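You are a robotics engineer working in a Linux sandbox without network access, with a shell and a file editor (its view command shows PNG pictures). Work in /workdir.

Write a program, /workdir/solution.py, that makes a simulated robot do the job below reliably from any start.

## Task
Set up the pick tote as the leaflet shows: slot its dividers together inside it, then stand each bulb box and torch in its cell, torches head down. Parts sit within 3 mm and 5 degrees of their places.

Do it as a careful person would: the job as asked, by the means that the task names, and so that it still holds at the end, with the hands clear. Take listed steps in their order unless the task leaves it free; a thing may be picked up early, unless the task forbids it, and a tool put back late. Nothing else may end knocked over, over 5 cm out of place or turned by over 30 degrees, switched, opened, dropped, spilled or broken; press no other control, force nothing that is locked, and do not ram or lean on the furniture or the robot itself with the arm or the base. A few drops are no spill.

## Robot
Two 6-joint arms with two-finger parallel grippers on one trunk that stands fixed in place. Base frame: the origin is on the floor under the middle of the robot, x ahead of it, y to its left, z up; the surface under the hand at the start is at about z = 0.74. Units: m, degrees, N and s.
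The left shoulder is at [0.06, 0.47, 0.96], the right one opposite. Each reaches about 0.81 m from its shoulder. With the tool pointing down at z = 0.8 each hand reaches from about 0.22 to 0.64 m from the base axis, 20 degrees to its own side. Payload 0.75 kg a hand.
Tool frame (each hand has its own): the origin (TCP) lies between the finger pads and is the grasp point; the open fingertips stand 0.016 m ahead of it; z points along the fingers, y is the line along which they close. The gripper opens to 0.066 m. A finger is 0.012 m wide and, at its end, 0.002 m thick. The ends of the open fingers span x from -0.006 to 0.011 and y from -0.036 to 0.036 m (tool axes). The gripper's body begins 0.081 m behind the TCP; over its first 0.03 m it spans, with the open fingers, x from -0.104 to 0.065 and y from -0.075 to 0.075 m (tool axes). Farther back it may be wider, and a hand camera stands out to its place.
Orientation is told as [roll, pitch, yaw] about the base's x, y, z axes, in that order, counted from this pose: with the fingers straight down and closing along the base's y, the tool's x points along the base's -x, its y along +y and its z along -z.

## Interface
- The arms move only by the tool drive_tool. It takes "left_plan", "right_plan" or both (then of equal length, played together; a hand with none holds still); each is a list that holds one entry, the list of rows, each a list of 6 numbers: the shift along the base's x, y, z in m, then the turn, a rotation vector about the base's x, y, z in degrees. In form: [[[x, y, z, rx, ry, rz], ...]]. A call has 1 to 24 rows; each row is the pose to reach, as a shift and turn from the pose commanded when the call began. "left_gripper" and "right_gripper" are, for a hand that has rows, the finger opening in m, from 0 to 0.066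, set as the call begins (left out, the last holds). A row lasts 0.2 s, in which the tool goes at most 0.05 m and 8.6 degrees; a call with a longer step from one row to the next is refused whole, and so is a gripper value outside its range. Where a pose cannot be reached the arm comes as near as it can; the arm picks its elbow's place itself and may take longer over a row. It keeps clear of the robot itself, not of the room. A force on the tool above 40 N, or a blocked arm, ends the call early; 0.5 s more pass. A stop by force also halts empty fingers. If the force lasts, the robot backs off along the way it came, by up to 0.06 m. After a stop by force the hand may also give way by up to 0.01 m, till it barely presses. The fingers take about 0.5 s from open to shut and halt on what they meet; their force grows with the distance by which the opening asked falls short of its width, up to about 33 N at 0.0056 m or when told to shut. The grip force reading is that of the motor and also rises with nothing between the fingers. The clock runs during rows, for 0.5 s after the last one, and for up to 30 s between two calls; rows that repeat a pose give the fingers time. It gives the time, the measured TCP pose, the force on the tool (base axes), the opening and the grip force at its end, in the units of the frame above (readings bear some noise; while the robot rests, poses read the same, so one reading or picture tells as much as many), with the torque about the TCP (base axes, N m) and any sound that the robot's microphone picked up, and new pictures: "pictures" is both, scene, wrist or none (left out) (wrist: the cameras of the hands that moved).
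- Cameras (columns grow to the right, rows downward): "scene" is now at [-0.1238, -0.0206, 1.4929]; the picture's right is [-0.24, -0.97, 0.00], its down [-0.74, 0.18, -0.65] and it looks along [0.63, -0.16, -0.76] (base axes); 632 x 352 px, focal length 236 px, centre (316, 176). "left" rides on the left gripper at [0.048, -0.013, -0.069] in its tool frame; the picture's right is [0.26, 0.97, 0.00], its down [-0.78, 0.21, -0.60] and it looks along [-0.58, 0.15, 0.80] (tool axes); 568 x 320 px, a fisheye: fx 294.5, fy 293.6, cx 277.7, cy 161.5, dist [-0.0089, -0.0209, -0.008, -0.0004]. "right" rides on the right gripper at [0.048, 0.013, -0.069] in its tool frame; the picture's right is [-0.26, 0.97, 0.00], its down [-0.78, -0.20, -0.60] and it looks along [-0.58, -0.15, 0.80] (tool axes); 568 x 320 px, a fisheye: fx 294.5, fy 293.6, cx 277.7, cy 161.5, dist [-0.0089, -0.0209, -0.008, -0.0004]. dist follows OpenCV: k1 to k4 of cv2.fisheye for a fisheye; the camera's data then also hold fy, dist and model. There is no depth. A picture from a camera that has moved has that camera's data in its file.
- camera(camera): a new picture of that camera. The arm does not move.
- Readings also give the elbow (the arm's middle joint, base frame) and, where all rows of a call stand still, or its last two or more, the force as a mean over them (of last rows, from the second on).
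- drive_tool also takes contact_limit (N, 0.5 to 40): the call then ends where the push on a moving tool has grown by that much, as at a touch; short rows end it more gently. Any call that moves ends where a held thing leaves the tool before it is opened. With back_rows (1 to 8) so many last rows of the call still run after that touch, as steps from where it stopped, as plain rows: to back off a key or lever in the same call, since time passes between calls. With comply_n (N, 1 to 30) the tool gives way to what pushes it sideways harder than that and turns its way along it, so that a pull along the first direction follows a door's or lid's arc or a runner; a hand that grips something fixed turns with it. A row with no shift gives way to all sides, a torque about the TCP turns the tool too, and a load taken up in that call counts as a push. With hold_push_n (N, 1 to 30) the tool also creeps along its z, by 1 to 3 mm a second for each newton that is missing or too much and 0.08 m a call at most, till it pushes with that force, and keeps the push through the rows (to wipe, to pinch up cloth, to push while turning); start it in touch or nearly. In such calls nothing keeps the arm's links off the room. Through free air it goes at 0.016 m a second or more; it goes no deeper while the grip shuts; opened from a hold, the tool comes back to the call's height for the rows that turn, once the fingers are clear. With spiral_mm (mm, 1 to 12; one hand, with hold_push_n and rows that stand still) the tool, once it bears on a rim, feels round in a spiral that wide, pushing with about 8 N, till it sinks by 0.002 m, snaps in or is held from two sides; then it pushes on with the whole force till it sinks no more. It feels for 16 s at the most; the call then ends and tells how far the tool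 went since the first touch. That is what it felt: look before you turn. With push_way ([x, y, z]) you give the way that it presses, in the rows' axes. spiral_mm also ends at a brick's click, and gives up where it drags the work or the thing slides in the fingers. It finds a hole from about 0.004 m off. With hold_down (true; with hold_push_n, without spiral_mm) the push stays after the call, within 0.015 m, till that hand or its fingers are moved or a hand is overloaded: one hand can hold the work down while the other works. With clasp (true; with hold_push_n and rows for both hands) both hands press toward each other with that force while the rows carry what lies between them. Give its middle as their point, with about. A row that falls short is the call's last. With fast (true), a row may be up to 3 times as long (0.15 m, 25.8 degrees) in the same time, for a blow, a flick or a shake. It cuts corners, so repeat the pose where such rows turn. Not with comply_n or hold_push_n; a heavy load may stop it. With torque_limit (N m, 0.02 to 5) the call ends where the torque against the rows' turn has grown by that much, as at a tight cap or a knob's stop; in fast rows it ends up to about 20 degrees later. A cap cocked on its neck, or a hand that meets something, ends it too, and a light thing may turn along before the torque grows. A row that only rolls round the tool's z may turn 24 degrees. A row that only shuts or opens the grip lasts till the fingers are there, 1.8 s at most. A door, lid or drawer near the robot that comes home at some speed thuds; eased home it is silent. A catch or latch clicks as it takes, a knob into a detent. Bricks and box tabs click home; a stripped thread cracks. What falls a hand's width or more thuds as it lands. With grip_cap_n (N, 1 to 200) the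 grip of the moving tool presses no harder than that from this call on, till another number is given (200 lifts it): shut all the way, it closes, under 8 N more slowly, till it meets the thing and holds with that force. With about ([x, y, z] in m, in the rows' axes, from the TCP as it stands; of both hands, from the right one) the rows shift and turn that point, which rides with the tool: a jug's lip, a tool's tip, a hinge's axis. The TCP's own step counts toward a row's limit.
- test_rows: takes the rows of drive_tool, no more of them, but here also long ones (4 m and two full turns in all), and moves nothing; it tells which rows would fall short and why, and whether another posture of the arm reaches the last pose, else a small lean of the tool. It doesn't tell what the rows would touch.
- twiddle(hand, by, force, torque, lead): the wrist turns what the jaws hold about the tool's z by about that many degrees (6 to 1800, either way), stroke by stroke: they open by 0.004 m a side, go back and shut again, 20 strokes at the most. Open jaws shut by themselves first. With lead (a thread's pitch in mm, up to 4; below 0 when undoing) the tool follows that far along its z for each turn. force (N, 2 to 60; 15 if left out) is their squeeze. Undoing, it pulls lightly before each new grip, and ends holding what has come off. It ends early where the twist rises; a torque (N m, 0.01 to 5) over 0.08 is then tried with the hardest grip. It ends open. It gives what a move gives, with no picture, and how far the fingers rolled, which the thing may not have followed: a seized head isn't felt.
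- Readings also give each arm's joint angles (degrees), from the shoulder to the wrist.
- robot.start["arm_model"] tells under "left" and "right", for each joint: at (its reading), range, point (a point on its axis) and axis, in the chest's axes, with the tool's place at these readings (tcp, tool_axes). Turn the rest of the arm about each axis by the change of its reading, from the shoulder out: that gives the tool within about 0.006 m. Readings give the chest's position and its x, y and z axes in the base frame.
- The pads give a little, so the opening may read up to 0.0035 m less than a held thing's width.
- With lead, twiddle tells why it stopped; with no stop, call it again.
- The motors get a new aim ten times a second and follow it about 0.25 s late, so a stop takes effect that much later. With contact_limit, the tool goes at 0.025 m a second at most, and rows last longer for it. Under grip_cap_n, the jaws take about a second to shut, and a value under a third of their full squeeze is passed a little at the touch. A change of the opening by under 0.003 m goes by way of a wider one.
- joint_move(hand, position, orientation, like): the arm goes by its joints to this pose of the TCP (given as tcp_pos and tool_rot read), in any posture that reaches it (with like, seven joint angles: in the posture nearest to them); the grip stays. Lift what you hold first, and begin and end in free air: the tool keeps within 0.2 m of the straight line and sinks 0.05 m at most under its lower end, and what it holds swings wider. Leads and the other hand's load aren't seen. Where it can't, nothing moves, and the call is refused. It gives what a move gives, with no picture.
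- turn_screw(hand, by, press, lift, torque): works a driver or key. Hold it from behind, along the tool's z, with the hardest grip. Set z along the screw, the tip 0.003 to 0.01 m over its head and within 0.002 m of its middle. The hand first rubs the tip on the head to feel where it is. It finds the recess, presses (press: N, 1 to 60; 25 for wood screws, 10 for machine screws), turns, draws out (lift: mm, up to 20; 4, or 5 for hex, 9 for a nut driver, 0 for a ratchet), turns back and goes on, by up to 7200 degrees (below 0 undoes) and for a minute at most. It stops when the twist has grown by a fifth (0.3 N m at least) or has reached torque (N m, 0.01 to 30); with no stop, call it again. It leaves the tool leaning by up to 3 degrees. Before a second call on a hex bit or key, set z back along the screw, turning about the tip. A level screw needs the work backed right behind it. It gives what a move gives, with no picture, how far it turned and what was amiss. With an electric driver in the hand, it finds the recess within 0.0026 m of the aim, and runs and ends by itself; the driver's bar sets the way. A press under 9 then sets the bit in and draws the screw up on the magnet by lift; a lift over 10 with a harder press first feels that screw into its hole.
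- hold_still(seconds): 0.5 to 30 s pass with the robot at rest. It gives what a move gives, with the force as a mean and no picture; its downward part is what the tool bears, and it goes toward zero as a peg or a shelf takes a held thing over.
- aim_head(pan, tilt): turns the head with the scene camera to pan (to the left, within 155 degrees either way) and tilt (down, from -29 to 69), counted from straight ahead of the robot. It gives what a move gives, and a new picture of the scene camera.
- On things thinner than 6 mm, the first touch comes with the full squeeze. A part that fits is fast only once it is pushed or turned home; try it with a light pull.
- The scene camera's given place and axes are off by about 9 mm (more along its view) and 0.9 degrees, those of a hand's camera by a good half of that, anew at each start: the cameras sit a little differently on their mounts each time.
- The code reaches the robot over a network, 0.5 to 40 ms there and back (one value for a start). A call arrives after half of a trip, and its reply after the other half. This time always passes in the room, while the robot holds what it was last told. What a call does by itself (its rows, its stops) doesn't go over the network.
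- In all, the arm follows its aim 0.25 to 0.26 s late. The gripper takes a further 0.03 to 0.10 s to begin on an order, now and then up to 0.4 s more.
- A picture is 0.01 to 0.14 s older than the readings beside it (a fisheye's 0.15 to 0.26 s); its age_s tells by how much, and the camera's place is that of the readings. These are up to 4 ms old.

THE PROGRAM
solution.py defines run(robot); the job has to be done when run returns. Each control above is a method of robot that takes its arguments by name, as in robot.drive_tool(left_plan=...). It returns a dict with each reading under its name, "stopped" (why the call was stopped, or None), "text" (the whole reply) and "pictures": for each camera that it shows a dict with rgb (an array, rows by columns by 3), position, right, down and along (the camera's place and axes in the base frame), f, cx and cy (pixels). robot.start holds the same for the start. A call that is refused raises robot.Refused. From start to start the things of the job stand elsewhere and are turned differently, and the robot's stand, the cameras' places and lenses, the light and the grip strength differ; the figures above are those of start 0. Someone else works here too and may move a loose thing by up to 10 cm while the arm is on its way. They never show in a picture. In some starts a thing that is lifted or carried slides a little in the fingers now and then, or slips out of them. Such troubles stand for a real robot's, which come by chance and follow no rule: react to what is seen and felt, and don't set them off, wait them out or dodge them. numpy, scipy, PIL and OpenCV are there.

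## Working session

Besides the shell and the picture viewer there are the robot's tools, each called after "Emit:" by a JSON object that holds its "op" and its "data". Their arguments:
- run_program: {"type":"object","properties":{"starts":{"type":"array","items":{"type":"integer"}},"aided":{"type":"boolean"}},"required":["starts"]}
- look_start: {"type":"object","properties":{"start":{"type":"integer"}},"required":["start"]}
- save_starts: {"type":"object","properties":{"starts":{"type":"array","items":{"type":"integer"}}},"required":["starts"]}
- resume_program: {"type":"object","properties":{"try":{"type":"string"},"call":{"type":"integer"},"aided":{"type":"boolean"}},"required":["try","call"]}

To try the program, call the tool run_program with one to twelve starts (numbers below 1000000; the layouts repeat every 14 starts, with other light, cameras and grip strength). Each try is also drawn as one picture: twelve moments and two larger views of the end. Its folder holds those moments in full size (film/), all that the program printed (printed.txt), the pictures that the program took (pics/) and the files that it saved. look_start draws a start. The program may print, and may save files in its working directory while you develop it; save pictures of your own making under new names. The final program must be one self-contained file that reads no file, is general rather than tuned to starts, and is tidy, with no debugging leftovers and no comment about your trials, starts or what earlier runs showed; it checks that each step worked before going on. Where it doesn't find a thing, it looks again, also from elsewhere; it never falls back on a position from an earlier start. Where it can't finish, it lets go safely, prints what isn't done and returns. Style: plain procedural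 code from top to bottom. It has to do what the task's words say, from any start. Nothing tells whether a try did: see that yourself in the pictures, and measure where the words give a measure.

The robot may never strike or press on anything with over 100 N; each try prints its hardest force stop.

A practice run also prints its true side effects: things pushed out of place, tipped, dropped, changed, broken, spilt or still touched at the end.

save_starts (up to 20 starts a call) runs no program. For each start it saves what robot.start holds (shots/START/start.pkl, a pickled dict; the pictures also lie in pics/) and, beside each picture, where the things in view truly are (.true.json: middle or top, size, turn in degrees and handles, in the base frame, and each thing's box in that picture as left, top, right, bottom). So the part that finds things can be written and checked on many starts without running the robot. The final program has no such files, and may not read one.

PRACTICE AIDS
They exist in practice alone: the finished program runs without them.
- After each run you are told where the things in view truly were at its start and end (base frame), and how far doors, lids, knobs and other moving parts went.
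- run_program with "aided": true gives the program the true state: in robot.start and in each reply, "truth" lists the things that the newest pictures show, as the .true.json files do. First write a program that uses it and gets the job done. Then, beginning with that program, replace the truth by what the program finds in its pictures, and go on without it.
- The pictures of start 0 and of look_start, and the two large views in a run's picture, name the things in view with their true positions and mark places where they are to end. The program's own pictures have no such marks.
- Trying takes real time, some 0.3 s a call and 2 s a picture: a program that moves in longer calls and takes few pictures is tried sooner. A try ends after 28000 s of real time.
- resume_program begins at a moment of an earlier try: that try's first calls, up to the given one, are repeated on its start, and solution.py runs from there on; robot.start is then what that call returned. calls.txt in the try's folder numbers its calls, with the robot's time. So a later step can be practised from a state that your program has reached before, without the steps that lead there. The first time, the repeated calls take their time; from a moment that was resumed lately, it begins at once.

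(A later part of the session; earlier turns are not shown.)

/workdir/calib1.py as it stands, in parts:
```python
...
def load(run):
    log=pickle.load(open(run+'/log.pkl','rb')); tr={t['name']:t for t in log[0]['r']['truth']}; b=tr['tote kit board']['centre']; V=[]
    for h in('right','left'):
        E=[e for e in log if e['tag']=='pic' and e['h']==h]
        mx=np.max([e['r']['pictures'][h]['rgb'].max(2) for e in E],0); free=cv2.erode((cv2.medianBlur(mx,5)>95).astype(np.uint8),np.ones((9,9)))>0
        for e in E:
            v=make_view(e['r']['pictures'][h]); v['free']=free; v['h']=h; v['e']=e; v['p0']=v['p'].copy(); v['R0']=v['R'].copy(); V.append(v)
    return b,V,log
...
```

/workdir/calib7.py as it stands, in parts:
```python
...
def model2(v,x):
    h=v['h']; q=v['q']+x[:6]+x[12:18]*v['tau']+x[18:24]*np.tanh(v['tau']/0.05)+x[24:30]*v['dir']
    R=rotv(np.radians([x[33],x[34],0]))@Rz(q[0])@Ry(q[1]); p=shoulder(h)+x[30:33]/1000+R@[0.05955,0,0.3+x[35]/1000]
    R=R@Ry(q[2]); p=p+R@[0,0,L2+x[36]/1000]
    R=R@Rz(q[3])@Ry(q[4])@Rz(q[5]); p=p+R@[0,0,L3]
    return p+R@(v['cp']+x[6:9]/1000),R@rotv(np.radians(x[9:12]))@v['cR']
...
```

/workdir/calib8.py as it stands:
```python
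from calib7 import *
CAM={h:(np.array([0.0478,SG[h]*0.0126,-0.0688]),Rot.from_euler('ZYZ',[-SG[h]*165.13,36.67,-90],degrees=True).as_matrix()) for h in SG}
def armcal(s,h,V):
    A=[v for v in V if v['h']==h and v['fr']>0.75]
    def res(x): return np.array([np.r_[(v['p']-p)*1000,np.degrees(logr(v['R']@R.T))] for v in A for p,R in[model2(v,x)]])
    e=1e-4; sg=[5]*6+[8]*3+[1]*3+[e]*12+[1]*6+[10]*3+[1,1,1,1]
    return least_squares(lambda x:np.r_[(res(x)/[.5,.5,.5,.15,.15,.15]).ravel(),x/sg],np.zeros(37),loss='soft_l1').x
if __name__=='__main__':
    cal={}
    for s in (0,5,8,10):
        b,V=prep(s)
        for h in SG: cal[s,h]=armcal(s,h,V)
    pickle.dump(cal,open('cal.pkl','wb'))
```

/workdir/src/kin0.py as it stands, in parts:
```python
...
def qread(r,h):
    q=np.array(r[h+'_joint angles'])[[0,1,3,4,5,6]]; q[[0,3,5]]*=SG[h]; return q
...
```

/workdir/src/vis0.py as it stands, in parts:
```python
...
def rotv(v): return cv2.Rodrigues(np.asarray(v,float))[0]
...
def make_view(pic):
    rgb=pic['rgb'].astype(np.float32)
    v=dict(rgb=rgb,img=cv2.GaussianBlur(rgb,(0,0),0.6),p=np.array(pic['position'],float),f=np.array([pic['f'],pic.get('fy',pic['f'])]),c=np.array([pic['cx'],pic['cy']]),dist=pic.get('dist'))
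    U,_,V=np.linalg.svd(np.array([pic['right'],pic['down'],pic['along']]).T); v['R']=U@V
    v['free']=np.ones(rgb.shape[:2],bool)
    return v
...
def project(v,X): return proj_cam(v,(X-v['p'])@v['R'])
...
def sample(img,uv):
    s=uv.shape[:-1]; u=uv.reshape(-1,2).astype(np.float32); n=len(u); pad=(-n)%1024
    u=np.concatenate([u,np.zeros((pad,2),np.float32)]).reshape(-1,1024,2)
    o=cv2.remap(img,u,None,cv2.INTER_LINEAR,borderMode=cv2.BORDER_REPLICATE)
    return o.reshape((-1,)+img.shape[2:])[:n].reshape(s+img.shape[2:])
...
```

View /workdir/view/f.png

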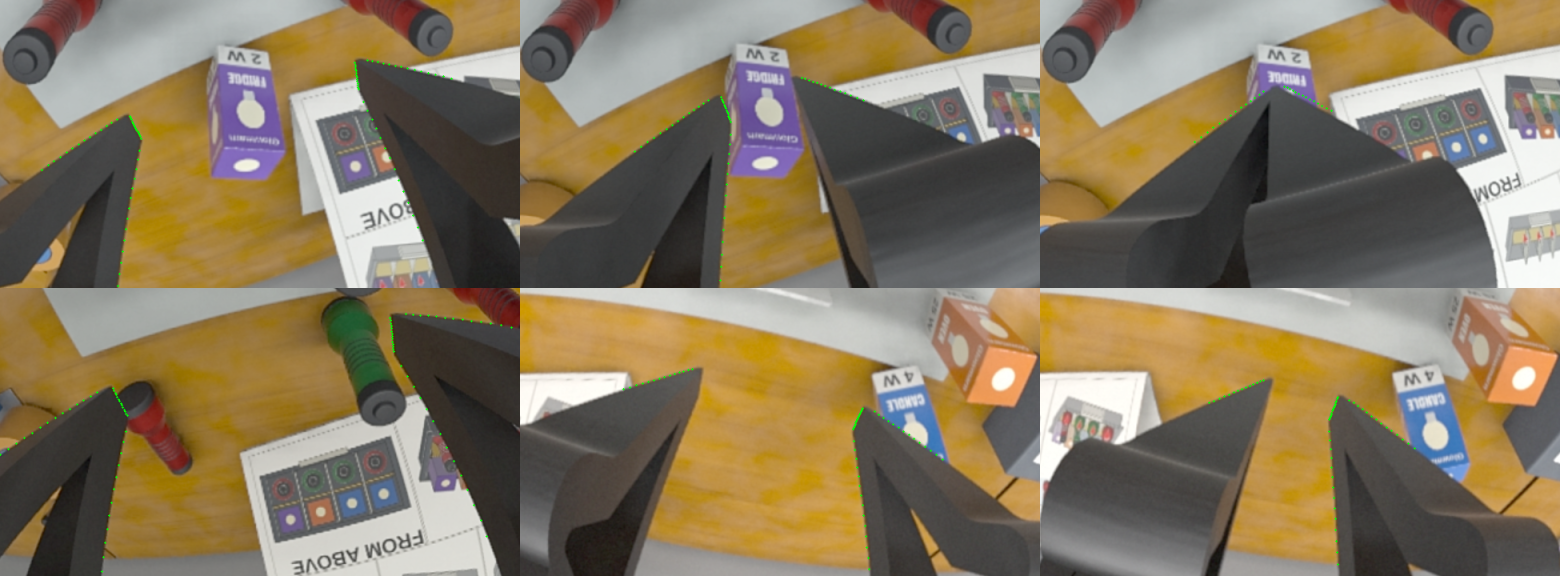

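```bash
cd /workdir
cat > calib10.py <<'E'
from calib8 import *
cal=pickle.load(open('cal.pkl','rb'))
def tool(s,h,r):
    v=dict(h=h,q=qread(r,h),tau=np.zeros(6),dir=np.zeros(6),cp=np.zeros(3),cR=np.eye(3)); x=cal[s,h].copy(); x[6:12]=0
    return model2(v,x)
def cview(s,h,r):
    v=make_view(r['pictures'][h]); p,R=tool(s,h,r); x=cal[s,h]
    v['p']=p+R@(CAM[h][0]+x[6:9]/1000); v['R']=R@rotv(np.radians(x[9:12]))@CAM[h][1]; return v
if __name__=='__main__':
    xs=np.arange(-0.04,0.05,0.001); ts=np.arange(0,0.05,0.001); zs=np.arange(0.015,-0.076,-0.005)
    G=np.stack(np.meshgrid(xs,ts,zs,indexing='ij'),-1); out=np.zeros(G.shape[:3]); seen=np.zeros(G.shape[:3]); ims=[]
    for s in (0,8):
        log=pickle.load(open(f'runs/006_start{s}/log.pkl','rb'))
        for e in log:
            h=e.get('h'); r=e['r']
            if e['tag']=='fing':
                v=make_view(r['pictures'][h]); x=cal[s,h]; v['p']=CAM[h][0]+x[6:9]/1000; v['R']=rotv(np.radians(x[9:12]))@CAM[h][1]; w=r[h+'_grip_width']
                bg=((v['rgb'].max(2)>125)|(np.ptp(v['rgb'],axis=2)>45)).astype(np.uint8); bg=cv2.erode(bg,np.ones((3,3)))
                for sd in(-1,1):
                    X=G.copy(); X[...,1]=sd*(w/2+G[...,1]); uv=project(v,X); ins=(uv[...,0]>0)&(uv[...,0]<567)&(uv[...,1]>0)&(uv[...,1]<319)
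                    out+=sample(bg,uv)*ins; seen+=ins
            if e['tag']=='grip':
                v=cview(s,'right',r); p,R=tool(s,'left',r); im=cv2.resize((255*(v['rgb']/255)**0.6).astype(np.uint8)[...,::-1],None,fx=3,fy=3,interpolation=cv2.INTER_CUBIC)
                for bx in [(-.03,.03,-.076,.076,-.1,-.078),(-.035,.03,-.025,.025,-.13,-.095),(-.106,-.055,-.024,.024,-.135,-.085),(.037,.065,-.028,0,-.088,-.06),(-.03,.03,-.03,.03,-.225,-.13),(-.025,.025,.033,.066,-.078,-.028),(-.025,.025,-.033,-.066,-.078,-.028)]:
                    C=np.array(bx[::2])+CORN*(np.array(bx[1::2])-bx[::2]); u=(project(v,C@R.T+p)*3+1).astype(int)
                    for i,j in EDG: cv2.line(im,tuple(u[i]),tuple(u[j]),(0,255,0),1)
                ims.append(im[:620,520:1150])
    occ=(out<1)&(seen>3)
    for k,z in enumerate(zs):
        i,j=np.nonzero(occ[...,k])
        if len(i): print(round(z,3),'x',xs[i].min().round(3),xs[i].max().round(3),'t',ts[j].max().round(3),' t at x=.01',ts[j[i==50]].max().round(3) if (i==50).any() else None)
    cv2.imwrite('view/a.png',np.hstack(ims[:3]))
E
python3 calib10.py
```

```text
0.015 x -0.04 0.008 t 0.046  t at x=.01 None
0.01 x -0.04 0.01 t 0.046  t at x=.01 0.002
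0.005 x -0.04 0.011 t 0.046  t at x=.01 0.006
-0.0 x -0.04 0.012 t 0.045  t at x=.01 0.009
-0.005 x -0.04 0.014 t 0.046  t at x=.01 0.012
-0.01 x -0.04 0.015 t 0.045  t at x=.01 0.015
-0.015 x -0.04 0.016 t 0.043  t at x=.01 0.018
-0.02 x -0.04 0.018 t 0.041  t at x=.01 0.021
-0.025 x -0.04 0.019 t 0.043  t at x=.01 0.024
-0.03 x -0.04 0.02 t 0.041  t at x=.01 0.03
-0.035 x -0.04 0.021 t 0.039  t at x=.01 0.03
-0.04 x -0.04 0.023 t 0.049  t at x=.01 0.03
-0.045 x -0.04 0.026 t 0.045  t at x=.01 0.031
-0.05 x -0.04 0.031 t 0.049  t at x=.01 0.03
-0.055 x -0.04 0.033 t 0.049  t at x=.01 0.028
-0.06 x -0.034 0.036 t 0.049  t at x=.01 0.028
-0.065 x -0.014 0.042 t 0.047  t at x=.01 0.03
-0.07 x 0.026 0.048 t 0.049  t at x=.01 None
```

View /workdir/view/a.png

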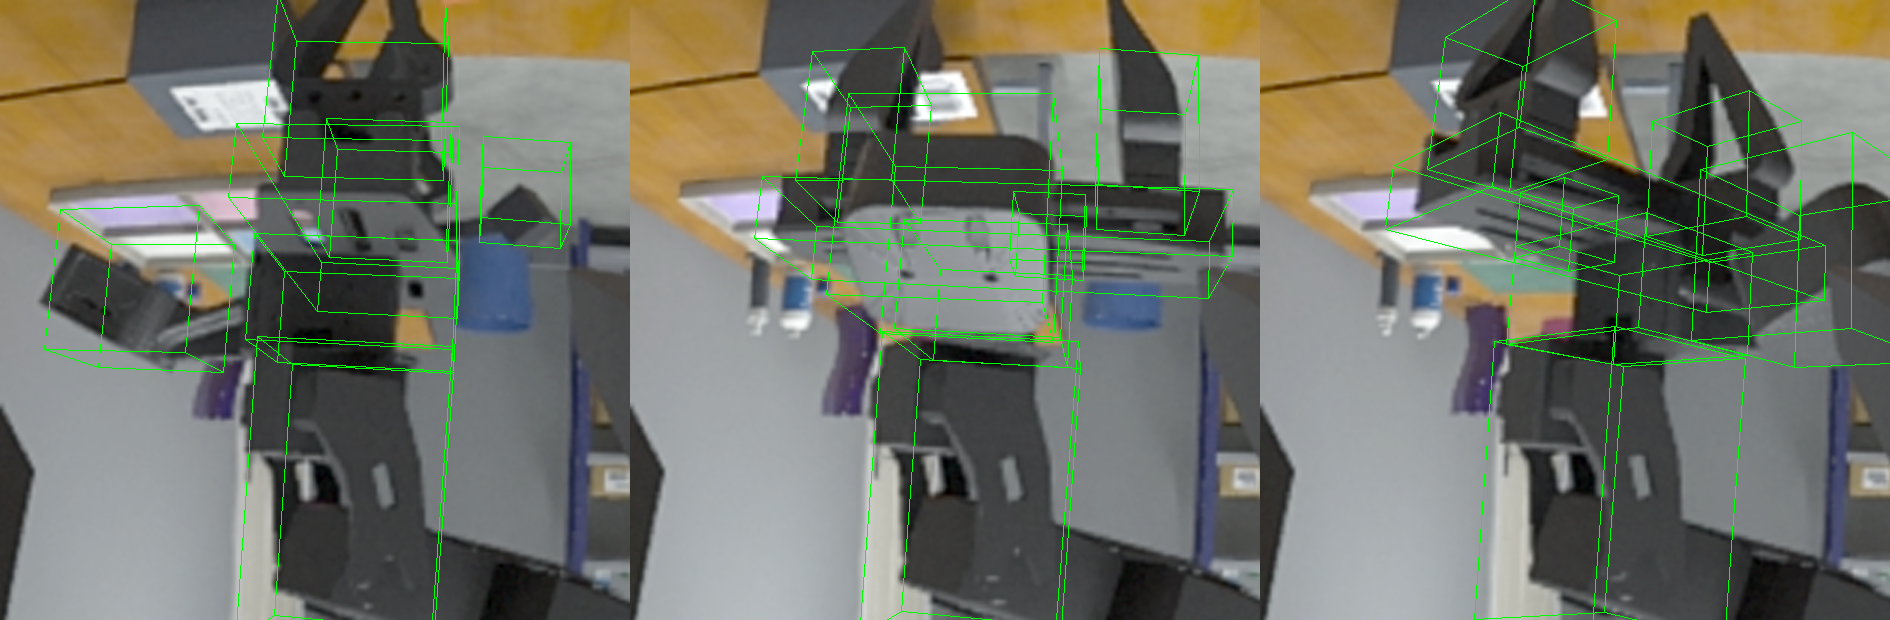

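```bash
cd /workdir; ls; cat src/kin0.py
```

```text
cal.pkl
calib1.py
calib10.py
calib2.py
calib3.py
calib4.py
calib5.py
calib6.py
calib7.py
calib8.py
calib9.py
geom.json
mont.py
pics
poses0.pkl
poses10.pkl
poses5.pkl
poses8.pkl
runs
shots
solution.py
src
start0
t_list.py
view
import numpy as np, pickle, time, os
from scipy.spatial.transform import Rotation as Rot
R0=np.diag([-1.,1,-1])
def rmat(rpy): return Rot.from_euler('xyz',rpy,degrees=True).as_matrix()@R0
def rpy_of(R): return Rot.from_matrix(R@R0).as_euler('xyz',degrees=True)
def Rx(a):
    c,s=np.cos(np.radians(a)),np.sin(np.radians(a)); return np.array([[1,0,0],[0,c,-s],[0,s,c]])
def Ry(a):
    c,s=np.cos(np.radians(a)),np.sin(np.radians(a)); return np.array([[c,0,s],[0,1,0],[-s,0,c]])
def Rz(a):
    c,s=np.cos(np.radians(a)),np.sin(np.radians(a)); return np.array([[c,-s,0],[s,c,0],[0,0,1]])
SG={'left':-1,'right':1}
L1=np.hypot(0.05955,0.3);A1=np.degrees(np.arctan2(0.05955,0.3));L2=0.3;L3=0.1997
def shoulder(h): return np.array([0.06,-SG[h]*0.47,0.96])
def qread(r,h):
    q=np.array(r[h+'_joint angles'])[[0,1,3,4,5,6]]; q[[0,3,5]]*=SG[h]; return q
def fk(h,q):
    R=Rz(q[0])@Ry(q[1]); p=shoulder(h)+R@[0.05955,0,0.3]
    R=R@Ry(q[2]); p=p+R@[0,0,L2]
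    R=R@Rz(q[3])@Ry(q[4])@Rz(q[5]); return p+R@[0,0,L3],R
def ik(h,p,R):
    w=np.array(p)-L3*R[:,2]-shoulder(h); d=np.linalg.norm(w)
    c=(d*d-L1*L1-L2*L2)/(2*L1*L2)
    if abs(c)>1: return None
    e=np.arccos(c); q0=np.degrees(np.arctan2(w[1],w[0]))
    a=np.arctan2(np.hypot(w[0],w[1]),w[2])-np.arctan2(L2*np.sin(e),L1+L2*c)
    q1=np.degrees(a)-A1; q2=np.degrees(e)+A1
    M=(Rz(q0)@Ry(q1+q2)).T@R
    return np.array([q0,q1,q2,np.degrees(np.arctan2(M[1,2],M[0,2])),np.degrees(np.arccos(M[2,2])),np.degrees(np.arctan2(M[2,1],-M[2,0]))])
class Drv:
    def __init__(s,robot):
        s.r=robot;s.st=robot.start;s.cmd={};s.q={};s.log=[]
    def home(s,h,p,rpy):
        s.st=s.r.joint_move(hand=h,position=list(p),orientation=list(rpy)); s.cmd[h]=(np.array(p,float),rmat(rpy)); s.q[h]=ik(h,*s.cmd[h]); s.note('home',h)
    def note(s,tag,h,**k):
        s.log.append(dict(tag=tag,h=h,qc=s.q[h].copy(),r=s.st,**k))
    def rows(s,h,qs,tag='m',**k):
        p0,Rr=s.cmd[h]; rows=[]
        for q in qs:
            p,R=fk(h,q); rows.append([float(v) for v in np.r_[p-p0,Rot.from_matrix(R@Rr.T).as_rotvec(degrees=True)]])
        s.st=s.r.drive_tool(**{h+'_plan':[rows]},**k); s.cmd[h]=(p,R); s.q[h]=np.array(q); s.note(tag,h)
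        if s.st['stopped']: print('STOP',s.st['stopped'])
        return s.st
    def moveq(s,h,q,hold=0,tag='m',v=0.035,**k):
        q0=s.q[h]; n=1
        while True:
            P=[fk(h,q0+(q-q0)*i/n) for i in range(n+1)]
            if all(np.linalg.norm(a[0]-b[0])<v and Rot.from_matrix(a[1]@b[1].T).magnitude()<0.14 for a,b in zip(P,P[1:])): break
            n+=1
        qs=[q0+(q-q0)*i/n for i in range(1,n+1)]+[q]*hold
        while len(qs)>24: s.rows(h,qs[:24]); qs=qs[24:]
        return s.rows(h,qs,tag,**k)
    def move(s,h,p,rpy,**k): return s.moveq(h,ik(h,p,rmat(rpy)),**k)
    def save(s): pickle.dump(s.log,open('log.pkl','wb'))
```

```bash
cd /workdir; cat src/vis0.py; cat calib1.py; cat geom.json
```

```text
import numpy as np, cv2
from scipy.spatial.transform import Rotation as Rot
def rotv(v): return cv2.Rodrigues(np.asarray(v,float))[0]
def logr(R): return Rot.from_matrix(R).as_rotvec()
def make_view(pic):
    rgb=pic['rgb'].astype(np.float32)
    v=dict(rgb=rgb,img=cv2.GaussianBlur(rgb,(0,0),0.6),p=np.array(pic['position'],float),f=np.array([pic['f'],pic.get('fy',pic['f'])]),c=np.array([pic['cx'],pic['cy']]),dist=pic.get('dist'))
    U,_,V=np.linalg.svd(np.array([pic['right'],pic['down'],pic['along']]).T); v['R']=U@V
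    v['free']=np.ones(rgb.shape[:2],bool)
    return v
def proj_cam(v,X):
    if v['dist'] is None: return X[...,:2]/np.maximum(X[...,2:],1e-3)*v['f']+v['c']
    r=np.hypot(X[...,0],X[...,1])+1e-12; t=np.minimum(np.arctan2(r,X[...,2]),1.5); k=v['dist']; t2=t*t
    return X[...,:2]*(t*(1+t2*(k[0]+t2*(k[1]+t2*(k[2]+t2*k[3]))))/r)[...,None]*v['f']+v['c']
def project(v,X): return proj_cam(v,(X-v['p'])@v['R'])
def rays(v,uv):
    m=(uv-v['c'])/v['f']
    if v['dist'] is None: d=np.concatenate([m,np.ones(m.shape[:-1]+(1,))],-1); d/=np.linalg.norm(d,axis=-1,keepdims=True)
    else:
        r=np.linalg.norm(m,axis=-1)+1e-12; t=r.copy(); k=v['dist']
        for _ in range(8): t2=t*t; t=np.minimum(r/(1+t2*(k[0]+t2*(k[1]+t2*(k[2]+t2*k[3])))),1.4)
        d=np.concatenate([m*(np.sin(t)/r)[...,None],np.cos(t)[...,None]],-1)
    return d@v['R'].T
def sample(img,uv):
    s=uv.shape[:-1]; u=uv.reshape(-1,2).astype(np.float32); n=len(u); pad=(-n)%1024
    u=np.concatenate([u,np.zeros((pad,2),np.float32)]).reshape(-1,1024,2)
    o=cv2.remap(img,u,None,cv2.INTER_LINEAR,borderMode=cv2.BORDER_REPLICATE)
    return o.reshape((-1,)+img.shape[2:])[:n].reshape(s+img.shape[2:])
COL=dict(tote=(62,64,74),board=(135,140,138),wood=(150,95,22),white=(205,205,200),yellow=(200,165,50),black=(42,42,44),
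         blue=(45,90,175),orange=(200,95,45),purple=(90,45,150),red=(125,18,20),green=(20,85,32),cream=(200,198,175))
def cast(bodies,o,d):
    n=len(d); best=np.full(n,9.); col=np.zeros((n,3)); who=np.full(n,-1)
    for bi,b in enumerate(bodies):
        ob=(o-b['p'])@b['R']; db=d@b['R']
        if 'lo' in b:
            inv=1/np.where(np.abs(db)<1e-9,1e-9,db)
            a=(b['lo'].min(0)-ob)*inv; c=(b['hi'].max(0)-ob)*inv
            idx=np.nonzero(np.minimum(a,c).max(1)<np.maximum(a,c).min(1))[0]
            if len(idx)==0: continue
            a=(b['lo']-ob)[None]*inv[idx,None]; c=(b['hi']-ob)[None]*inv[idx,None]
            tn=np.minimum(a,c); t0=tn.max(2); t1=np.maximum(a,c).min(2)
            t0=np.where((t0<t1)&(t0>0),t0,9.); k=t0.argmin(1); r=np.arange(len(idx)); t=t0[r,k]; ax=tn[r,k].argmax(1)
            nz=-np.sign(db[idx,ax])*b['R'][2,ax]
            m=t<best[idx]; i=idx[m]; best[i]=t[m]; who[i]=bi; col[i]=b['col'][k[m]]*(0.62+0.38*np.clip(nz[m],-0.5,1))[:,None]
    return best,col,who
CORN=np.array([[i,j,k] for i in(0,1) for j in(0,1) for k in(0,1)])
EDG=[(a,b) for a in range(8) for b in range(a+1,8) if np.abs(CORN[a]-CORN[b]).sum()==1]
def body(boxes,p,R=np.eye(3),step=0.005,name='',edges=True,ref=None):
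    lo=np.array([[min(b[0],b[1]),min(b[2],b[3]),min(b[4],b[5])] for b in boxes]); hi=np.array([[max(b[0],b[1]),max(b[2],b[3]),max(b[4],b[5])] for b in boxes])
    P=[];T=[];cnt=[];it=iter(ref['cnt']) if ref else None
    for l,h,b in zip(lo,hi,boxes):
        if len(b)>7: continue
        C=l+CORN*(h-l)
        for i,j in EDG:
            L=np.linalg.norm(C[j]-C[i]); n=next(it) if it else int(L/step+0.3); cnt.append(n)
            if n: P.append(C[i]+np.outer((np.arange(n)+0.5)/n,C[j]-C[i])); T.append(np.tile((C[j]-C[i])/L,(n,1)))
    return dict(name=name,lo=lo,hi=hi,col=np.array([COL[b[6]] for b in boxes],float),p=np.array(p,float),R=R,P=np.vstack(P) if P else np.zeros((0,3)),T=np.vstack(T) if P else np.zeros((0,3)),cnt=cnt)
def edges(v,bodies,side=1.3):
    X=np.vstack([b['P']@b['R'].T+b['p'] for b in bodies]); T=np.vstack([b['T']@b['R'].T for b in bodies]); who=np.concatenate([np.full(len(b['P']),i) for i,b in enumerate(bodies)])
    uv=project(v,X); H,W=v['free'].shape
    i=np.nonzero((uv[:,0]>3)&(uv[:,0]<W-4)&(uv[:,1]>3)&(uv[:,1]<H-4)&((X-v['p'])@v['R'][:,2]>0.02))[0]
    i=i[v['free'][uv[i,1].round().astype(int),uv[i,0].round().astype(int)]]
    t=project(v,X[i]+1e-4*T[i])-uv[i]; L=np.linalg.norm(t,axis=1); ok=L>0.02; i=i[ok]; t=t[ok]/L[ok,None]; n=t[:,::-1]*[-1,1]; N=len(i)
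    off=np.array([-side,-0.15,0.15,side])
    dep,col,hit=cast(bodies,v['p'],rays(v,(uv[i][None]+off[:,None,None]*n[None]).reshape(-1,2)))
    dep=dep.reshape(4,N);col=col.reshape(4,N,3); dist=np.linalg.norm(X[i]-v['p'],axis=1)
    d=col[2]-col[1]; mag=np.linalg.norm(d,axis=1)/(col[1]+col[2]+20).mean(1)
    ok=(dep[1:3].min(0)>dist-0.0012)&(dep[1:3].min(0)<dist+0.0012)&(mag>0.2)&(np.abs(col[0]-col[1]).sum(1)<1)&(np.abs(col[3]-col[2]).sum(1)<1)
    i=i[ok]
    return dict(i=i,X=X[i],uv=uv[i],n=n[ok],t=t[ok],d=d[ok]/np.linalg.norm(d[ok],axis=1,keepdims=True),mag=mag[ok],who=who[i])
def profiles(v,e,reach):
    s=np.arange(-reach-1,reach+1.1,1.0)
    g=e['uv'][:,None,None]+s[None,:,None,None]*e['n'][:,None,None]+np.array([-1.2,0,1.2])[None,None,:,None]*e['t'][:,None,None]
    c=sample(v['img'],g).mean(2)
    return np.einsum('nsk,nk->ns',c[:,2:]-c[:,:-2],e['d']),c[:,1:-1].mean(2)+12
def match(v,e,reach):
    g,lum=profiles(v,e,reach); r=g/lum; s=np.arange(-reach,reach+0.1)
    pk=np.zeros(g.shape,bool); pk[:,1:-1]=(g[:,1:-1]>=g[:,:-2])&(g[:,1:-1]>g[:,2:])&(r[:,1:-1]>0.07)
    sc=np.where(pk,np.minimum(r/(0.6*e['mag'][:,None]),1)*np.exp(-0.5*(s/(0.6*reach))**2),0); k=np.clip(sc.argmax(1),1,len(s)-2); a=np.arange(len(k))
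    den=g[a,k-1]-2*g[a,k]+g[a,k+1]
    off=s[k]+np.clip(0.5*(g[a,k-1]-g[a,k+1])/np.minimum(den,-1e-6),-0.6,0.6)
    return off,np.where(sc.max(1)>0,np.minimum(r[a,k]/0.3,1),0)
def grad(v,e):
    h=1e-5; return np.stack([((project(v,e['X']+h*a)-e['uv'])*e['n']).sum(1)/h for a in np.eye(3)],1)
def cam_jac(v,e):
    G=grad(v,e); return -np.hstack([G,np.cross(e['X']-v['p'],G)])
def fit_cam(v,bodies,reaches=(8,5,3,2,2),sp=0.01,sr=0.06):
    p0,R0=v['p'].copy(),v['R'].copy(); W=np.diag(1/np.array([sp]*3+[sr]*3)**2)
    for reach in reaches:
        e=edges(v,bodies); off,w=match(v,e,reach); J=cam_jac(v,e); x0=np.r_[v['p']-p0,logr(v['R']@R0.T)]; x=np.zeros(6)
        for k in range(5):
            sc=max(0.6,reach/3*0.7**k); ww=w/(1+((off-J@x)/sc)**2)**2/sc**2/4
            Hh=(J.T*ww)@J+W; x=np.linalg.solve(Hh,(J.T*ww)@off-W@x0)
        v['p']=v['p']+x[:3]; v['R']=rotv(x[3:])@v['R']
    r=off-J@x; good=(w>0)&(np.abs(r)<0.8)
    return good.sum(),len(r),np.linalg.inv(Hh),r[good].std()
def coarse(v,bodies,deg=7,step=0.7,top=1):
    e=edges(v,bodies); k=np.random.default_rng(0).permutation(len(e['i']))[:250]; e={a:b[k] for a,b in e.items()}
    reach=int(np.radians(deg)*v['f'][0]*1.9)+4
    g,lum=profiles(v,e,reach); r=np.clip(g/lum/(0.6*e['mag'][:,None]),0,1).astype(np.float32)
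    r=cv2.GaussianBlur(cv2.dilate(r,np.ones((1,3))),(7,1),1.3)
    J=cam_jac(v,e)[:,3:]@v['R']; a=np.radians(np.arange(-deg,deg+0.01,step)); G=np.stack(np.meshgrid(a,a,a[::2]),-1).reshape(-1,3)
    s=np.clip((G@J.T).round().astype(int)+reach,0,2*reach); sc=r[np.arange(len(J))[None],s].mean(1)
    out=[]
    for _ in range(top):
        b=sc.argmax(); out.append(v['R']@rotv(G[b])); sc[np.linalg.norm(G-G[b],axis=1)<np.radians(2)]=0
    return out
def draw(v,bodies,s=2,gamma=0.7):
    im=cv2.resize((255*(v['rgb']/255)**gamma).astype(np.uint8)[...,::-1],None,fx=s,fy=s,interpolation=cv2.INTER_CUBIC)
    e=edges(v,bodies); off,w=match(v,e,2)
    for u,o,ww in zip(e['uv'],off,w): cv2.circle(im,tuple(((u+0.5)*s-0.5).round().astype(int)),1,(0,255,0) if ww>0 and abs(o)<0.8 else (0,0,255),-1)
    return im
import sys; sys.path.insert(0,'src')
from kin0 import *; from vis0 import *
np.set_printoptions(precision=2,suppress=True,linewidth=170)
G0=dict(tx=0.025,ix=0.056,iy=0.1125,wall=0.0025,ox=0.0635,oy=0.1245,top=0.806,ftop=0.804,fbot=0.801,floor=0.752,lx=0.0685,ly=0.042,ltop=0.806,lbot=0.768,lin=0.059,
        gap=0.002,rib=0.0025,ribd=0.004,ribh=0.796,pitch=0.056,slot=0.002,slotz=0.774,stl=0.025,stw=0.006,sth=0.763,lL=0.1115,sL=0.055,dh=0.799,board=0.749,bx=0.145,by=0.4,th=0.0015)
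def kit(g,b,ref=None,truth=None):
    z=0.749; ix,iy,w=g['ix'],g['iy'],g['wall']; B=[]
    B.append((-ix,ix,-iy,iy,z,g['floor'],'tote',0))
    for s in(-1,1):
        B+=[(s*ix,s*(ix+w),-iy-w,iy+w,z,g['top'],'tote'),(-ix,ix,s*iy,s*(iy+w),z,g['top'],'tote'),(s*(ix+w),s*g['ox'],-g['oy'],g['oy'],g['fbot'],g['ftop'],'tote'),(-ix-w,ix+w,s*(iy+w),s*g['oy'],g['fbot'],g['ftop'],'tote')]
    B.append((-ix,ix,-iy,iy,z,g['floor'],'tote'))
    B.append((-g['lx'],-g['lin'],-g['ly'],g['ly'],g['lbot'],g['ltop'],'white'))
    for s in(-1,1):
        for r in(-1,1):
            B.append((r*g['gap'],r*(g['gap']+g['rib']),s*iy,s*(iy-g['ribd']),z,g['ribh'],'tote'))
            for k in(-1,0,1): B.append((s*ix,s*(ix-g['ribd']),k*g['pitch']+r*g['gap'],k*g['pitch']+r*(g['gap']+g['rib']),z,g['ribh'],'tote'))
    th=g['th']; ys=[-g['lL']]+[k*g['pitch']+r*g['slot'] for k in(-1,0,1) for r in(-1,1)]+[g['lL']]
    L=[(-th,th,ys[i],ys[i+1],z,g['dh'] if i%2==0 else g['slotz'],'yellow') for i in range(7)]
    S=[(-th,th,-g['sL'],g['sL'],z,g['dh'],'white')]
    st=[(-0.1,0),(-0.06,0.205),(0.015,0.205),(0.09,0.205)]
    Bd=[(-g['bx'],g['bx'],-g['by'],g['by'],0.74,g['board'],'board'),(-1,1,-1.5,1.5,0.7,0.74,'wood',0)]+[(x+r*0.002,x+r*g['stw'],y-g['stl'],y+g['stl'],z,g['sth'],'black') for x,y in st for r in(-1,1)]
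    o=np.array([b[0],b[1],0]); spec=[(Bd,o,0.008),(B,o+[g['tx'],0,0],0.005),(L,o+[-0.1,0,0],0.005)]+[(S,o+[x,y,0],0.005) for x,y in st[1:]]
    return [body(s,p,step=stp,ref=ref[i] if ref else None) for i,(s,p,stp) in enumerate(spec)]
def fmask(h):
    m=np.ones((320,568),np.uint8)
    polys=[[(0,0),(150,0),(212,200),(212,238),(0,200)],[(392,0),(378,165),(394,192),(568,100),(568,0)]]
    for p in polys:
        p=np.array(p); p=[567,319]-p if h=='right' else np.c_[p[:,0]-12,319-p[:,1]]
        cv2.fillPoly(m,[p.astype(np.int32)],0)
    return m
def load(run):
    log=pickle.load(open(run+'/log.pkl','rb')); tr={t['name']:t for t in log[0]['r']['truth']}; b=tr['tote kit board']['centre']; V=[]
    for h in('right','left'):
        E=[e for e in log if e['tag']=='pic' and e['h']==h]
        mx=np.max([e['r']['pictures'][h]['rgb'].max(2) for e in E],0); free=cv2.erode((cv2.medianBlur(mx,5)>95).astype(np.uint8),np.ones((9,9)))>0
        for e in E:
            v=make_view(e['r']['pictures'][h]); v['free']=free; v['h']=h; v['e']=e; v['p0']=v['p'].copy(); v['R0']=v['R'].copy(); V.append(v)
    return b,V,log
if __name__=='__main__':
  for s in (0,5,8,10):
    b,V,log=load(f'runs/005_start{s}'); K=kit(G0,b); out=[]
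    t=time.time()
    for v in V:
        best=None
        for R in coarse(v,K,top=3):
            w=dict(v,R=R); r=fit_cam(w,K)
            if best is None or r[0]>best[0][0]: best=(r,w)
        r,w=best; v.update(w); out.append((v['p'],v['R'],r[0],r[1]))
        if s==0: print(v['h'],r[0],r[1],round(r[3],2),(v['p']-v['p0'])*1000,np.degrees(logr(v['R']@v['R0'].T)),qread(v['e']['r'],v['h']))
    print(time.time()-t)
    pickle.dump(out,open(f'poses{s}.pkl','wb'))
    if s==0: cv2.imwrite('view/a.png',np.vstack([np.hstack([draw(V[i],K,1.5),draw(V[i+3],K,1.5)]) for i in(1,12,30)]))
{"tx": 0.025102170248121093, "ix": 0.05573805222052209, "iy": 0.11289372680554167, "wall": 0.0026639665778223328, "ox": 0.06335801297750654, "oy": 0.12418484309545189, "top": 0.8050943532217887, "ftop": 0.8042497436105693, "fbot": 0.7990637244323905, "floor": 0.7529103983527208, "lx": 0.0684441507442889, "ly": 0.04494509303294823, "ltop": 0.8047712526949476, "lbot": 0.7674089891770263, "lin": 0.05874133432187127, "gap": 0.0018834674356030564, "rib": 0.0028462262629198646, "ribd": 0.004026789068737343, "ribh": 0.7998643698521296, "pitch": 0.05697789356124786, "slot": 0.0026959355294855244, "slotz": 0.772682715246285, "stl": 0.024802792645262438, "stw": 0.00590101103348491, "sth": 0.7621727461265353, "lL": 0.11117670421608576, "sL": 0.05499264957277441, "dh": 0.7987391923510824, "board": 0.7486919790369595, "bx": 0.14445134917769725, "by": 0.3999941201312125, "th": 0.0016310982014881327}
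```

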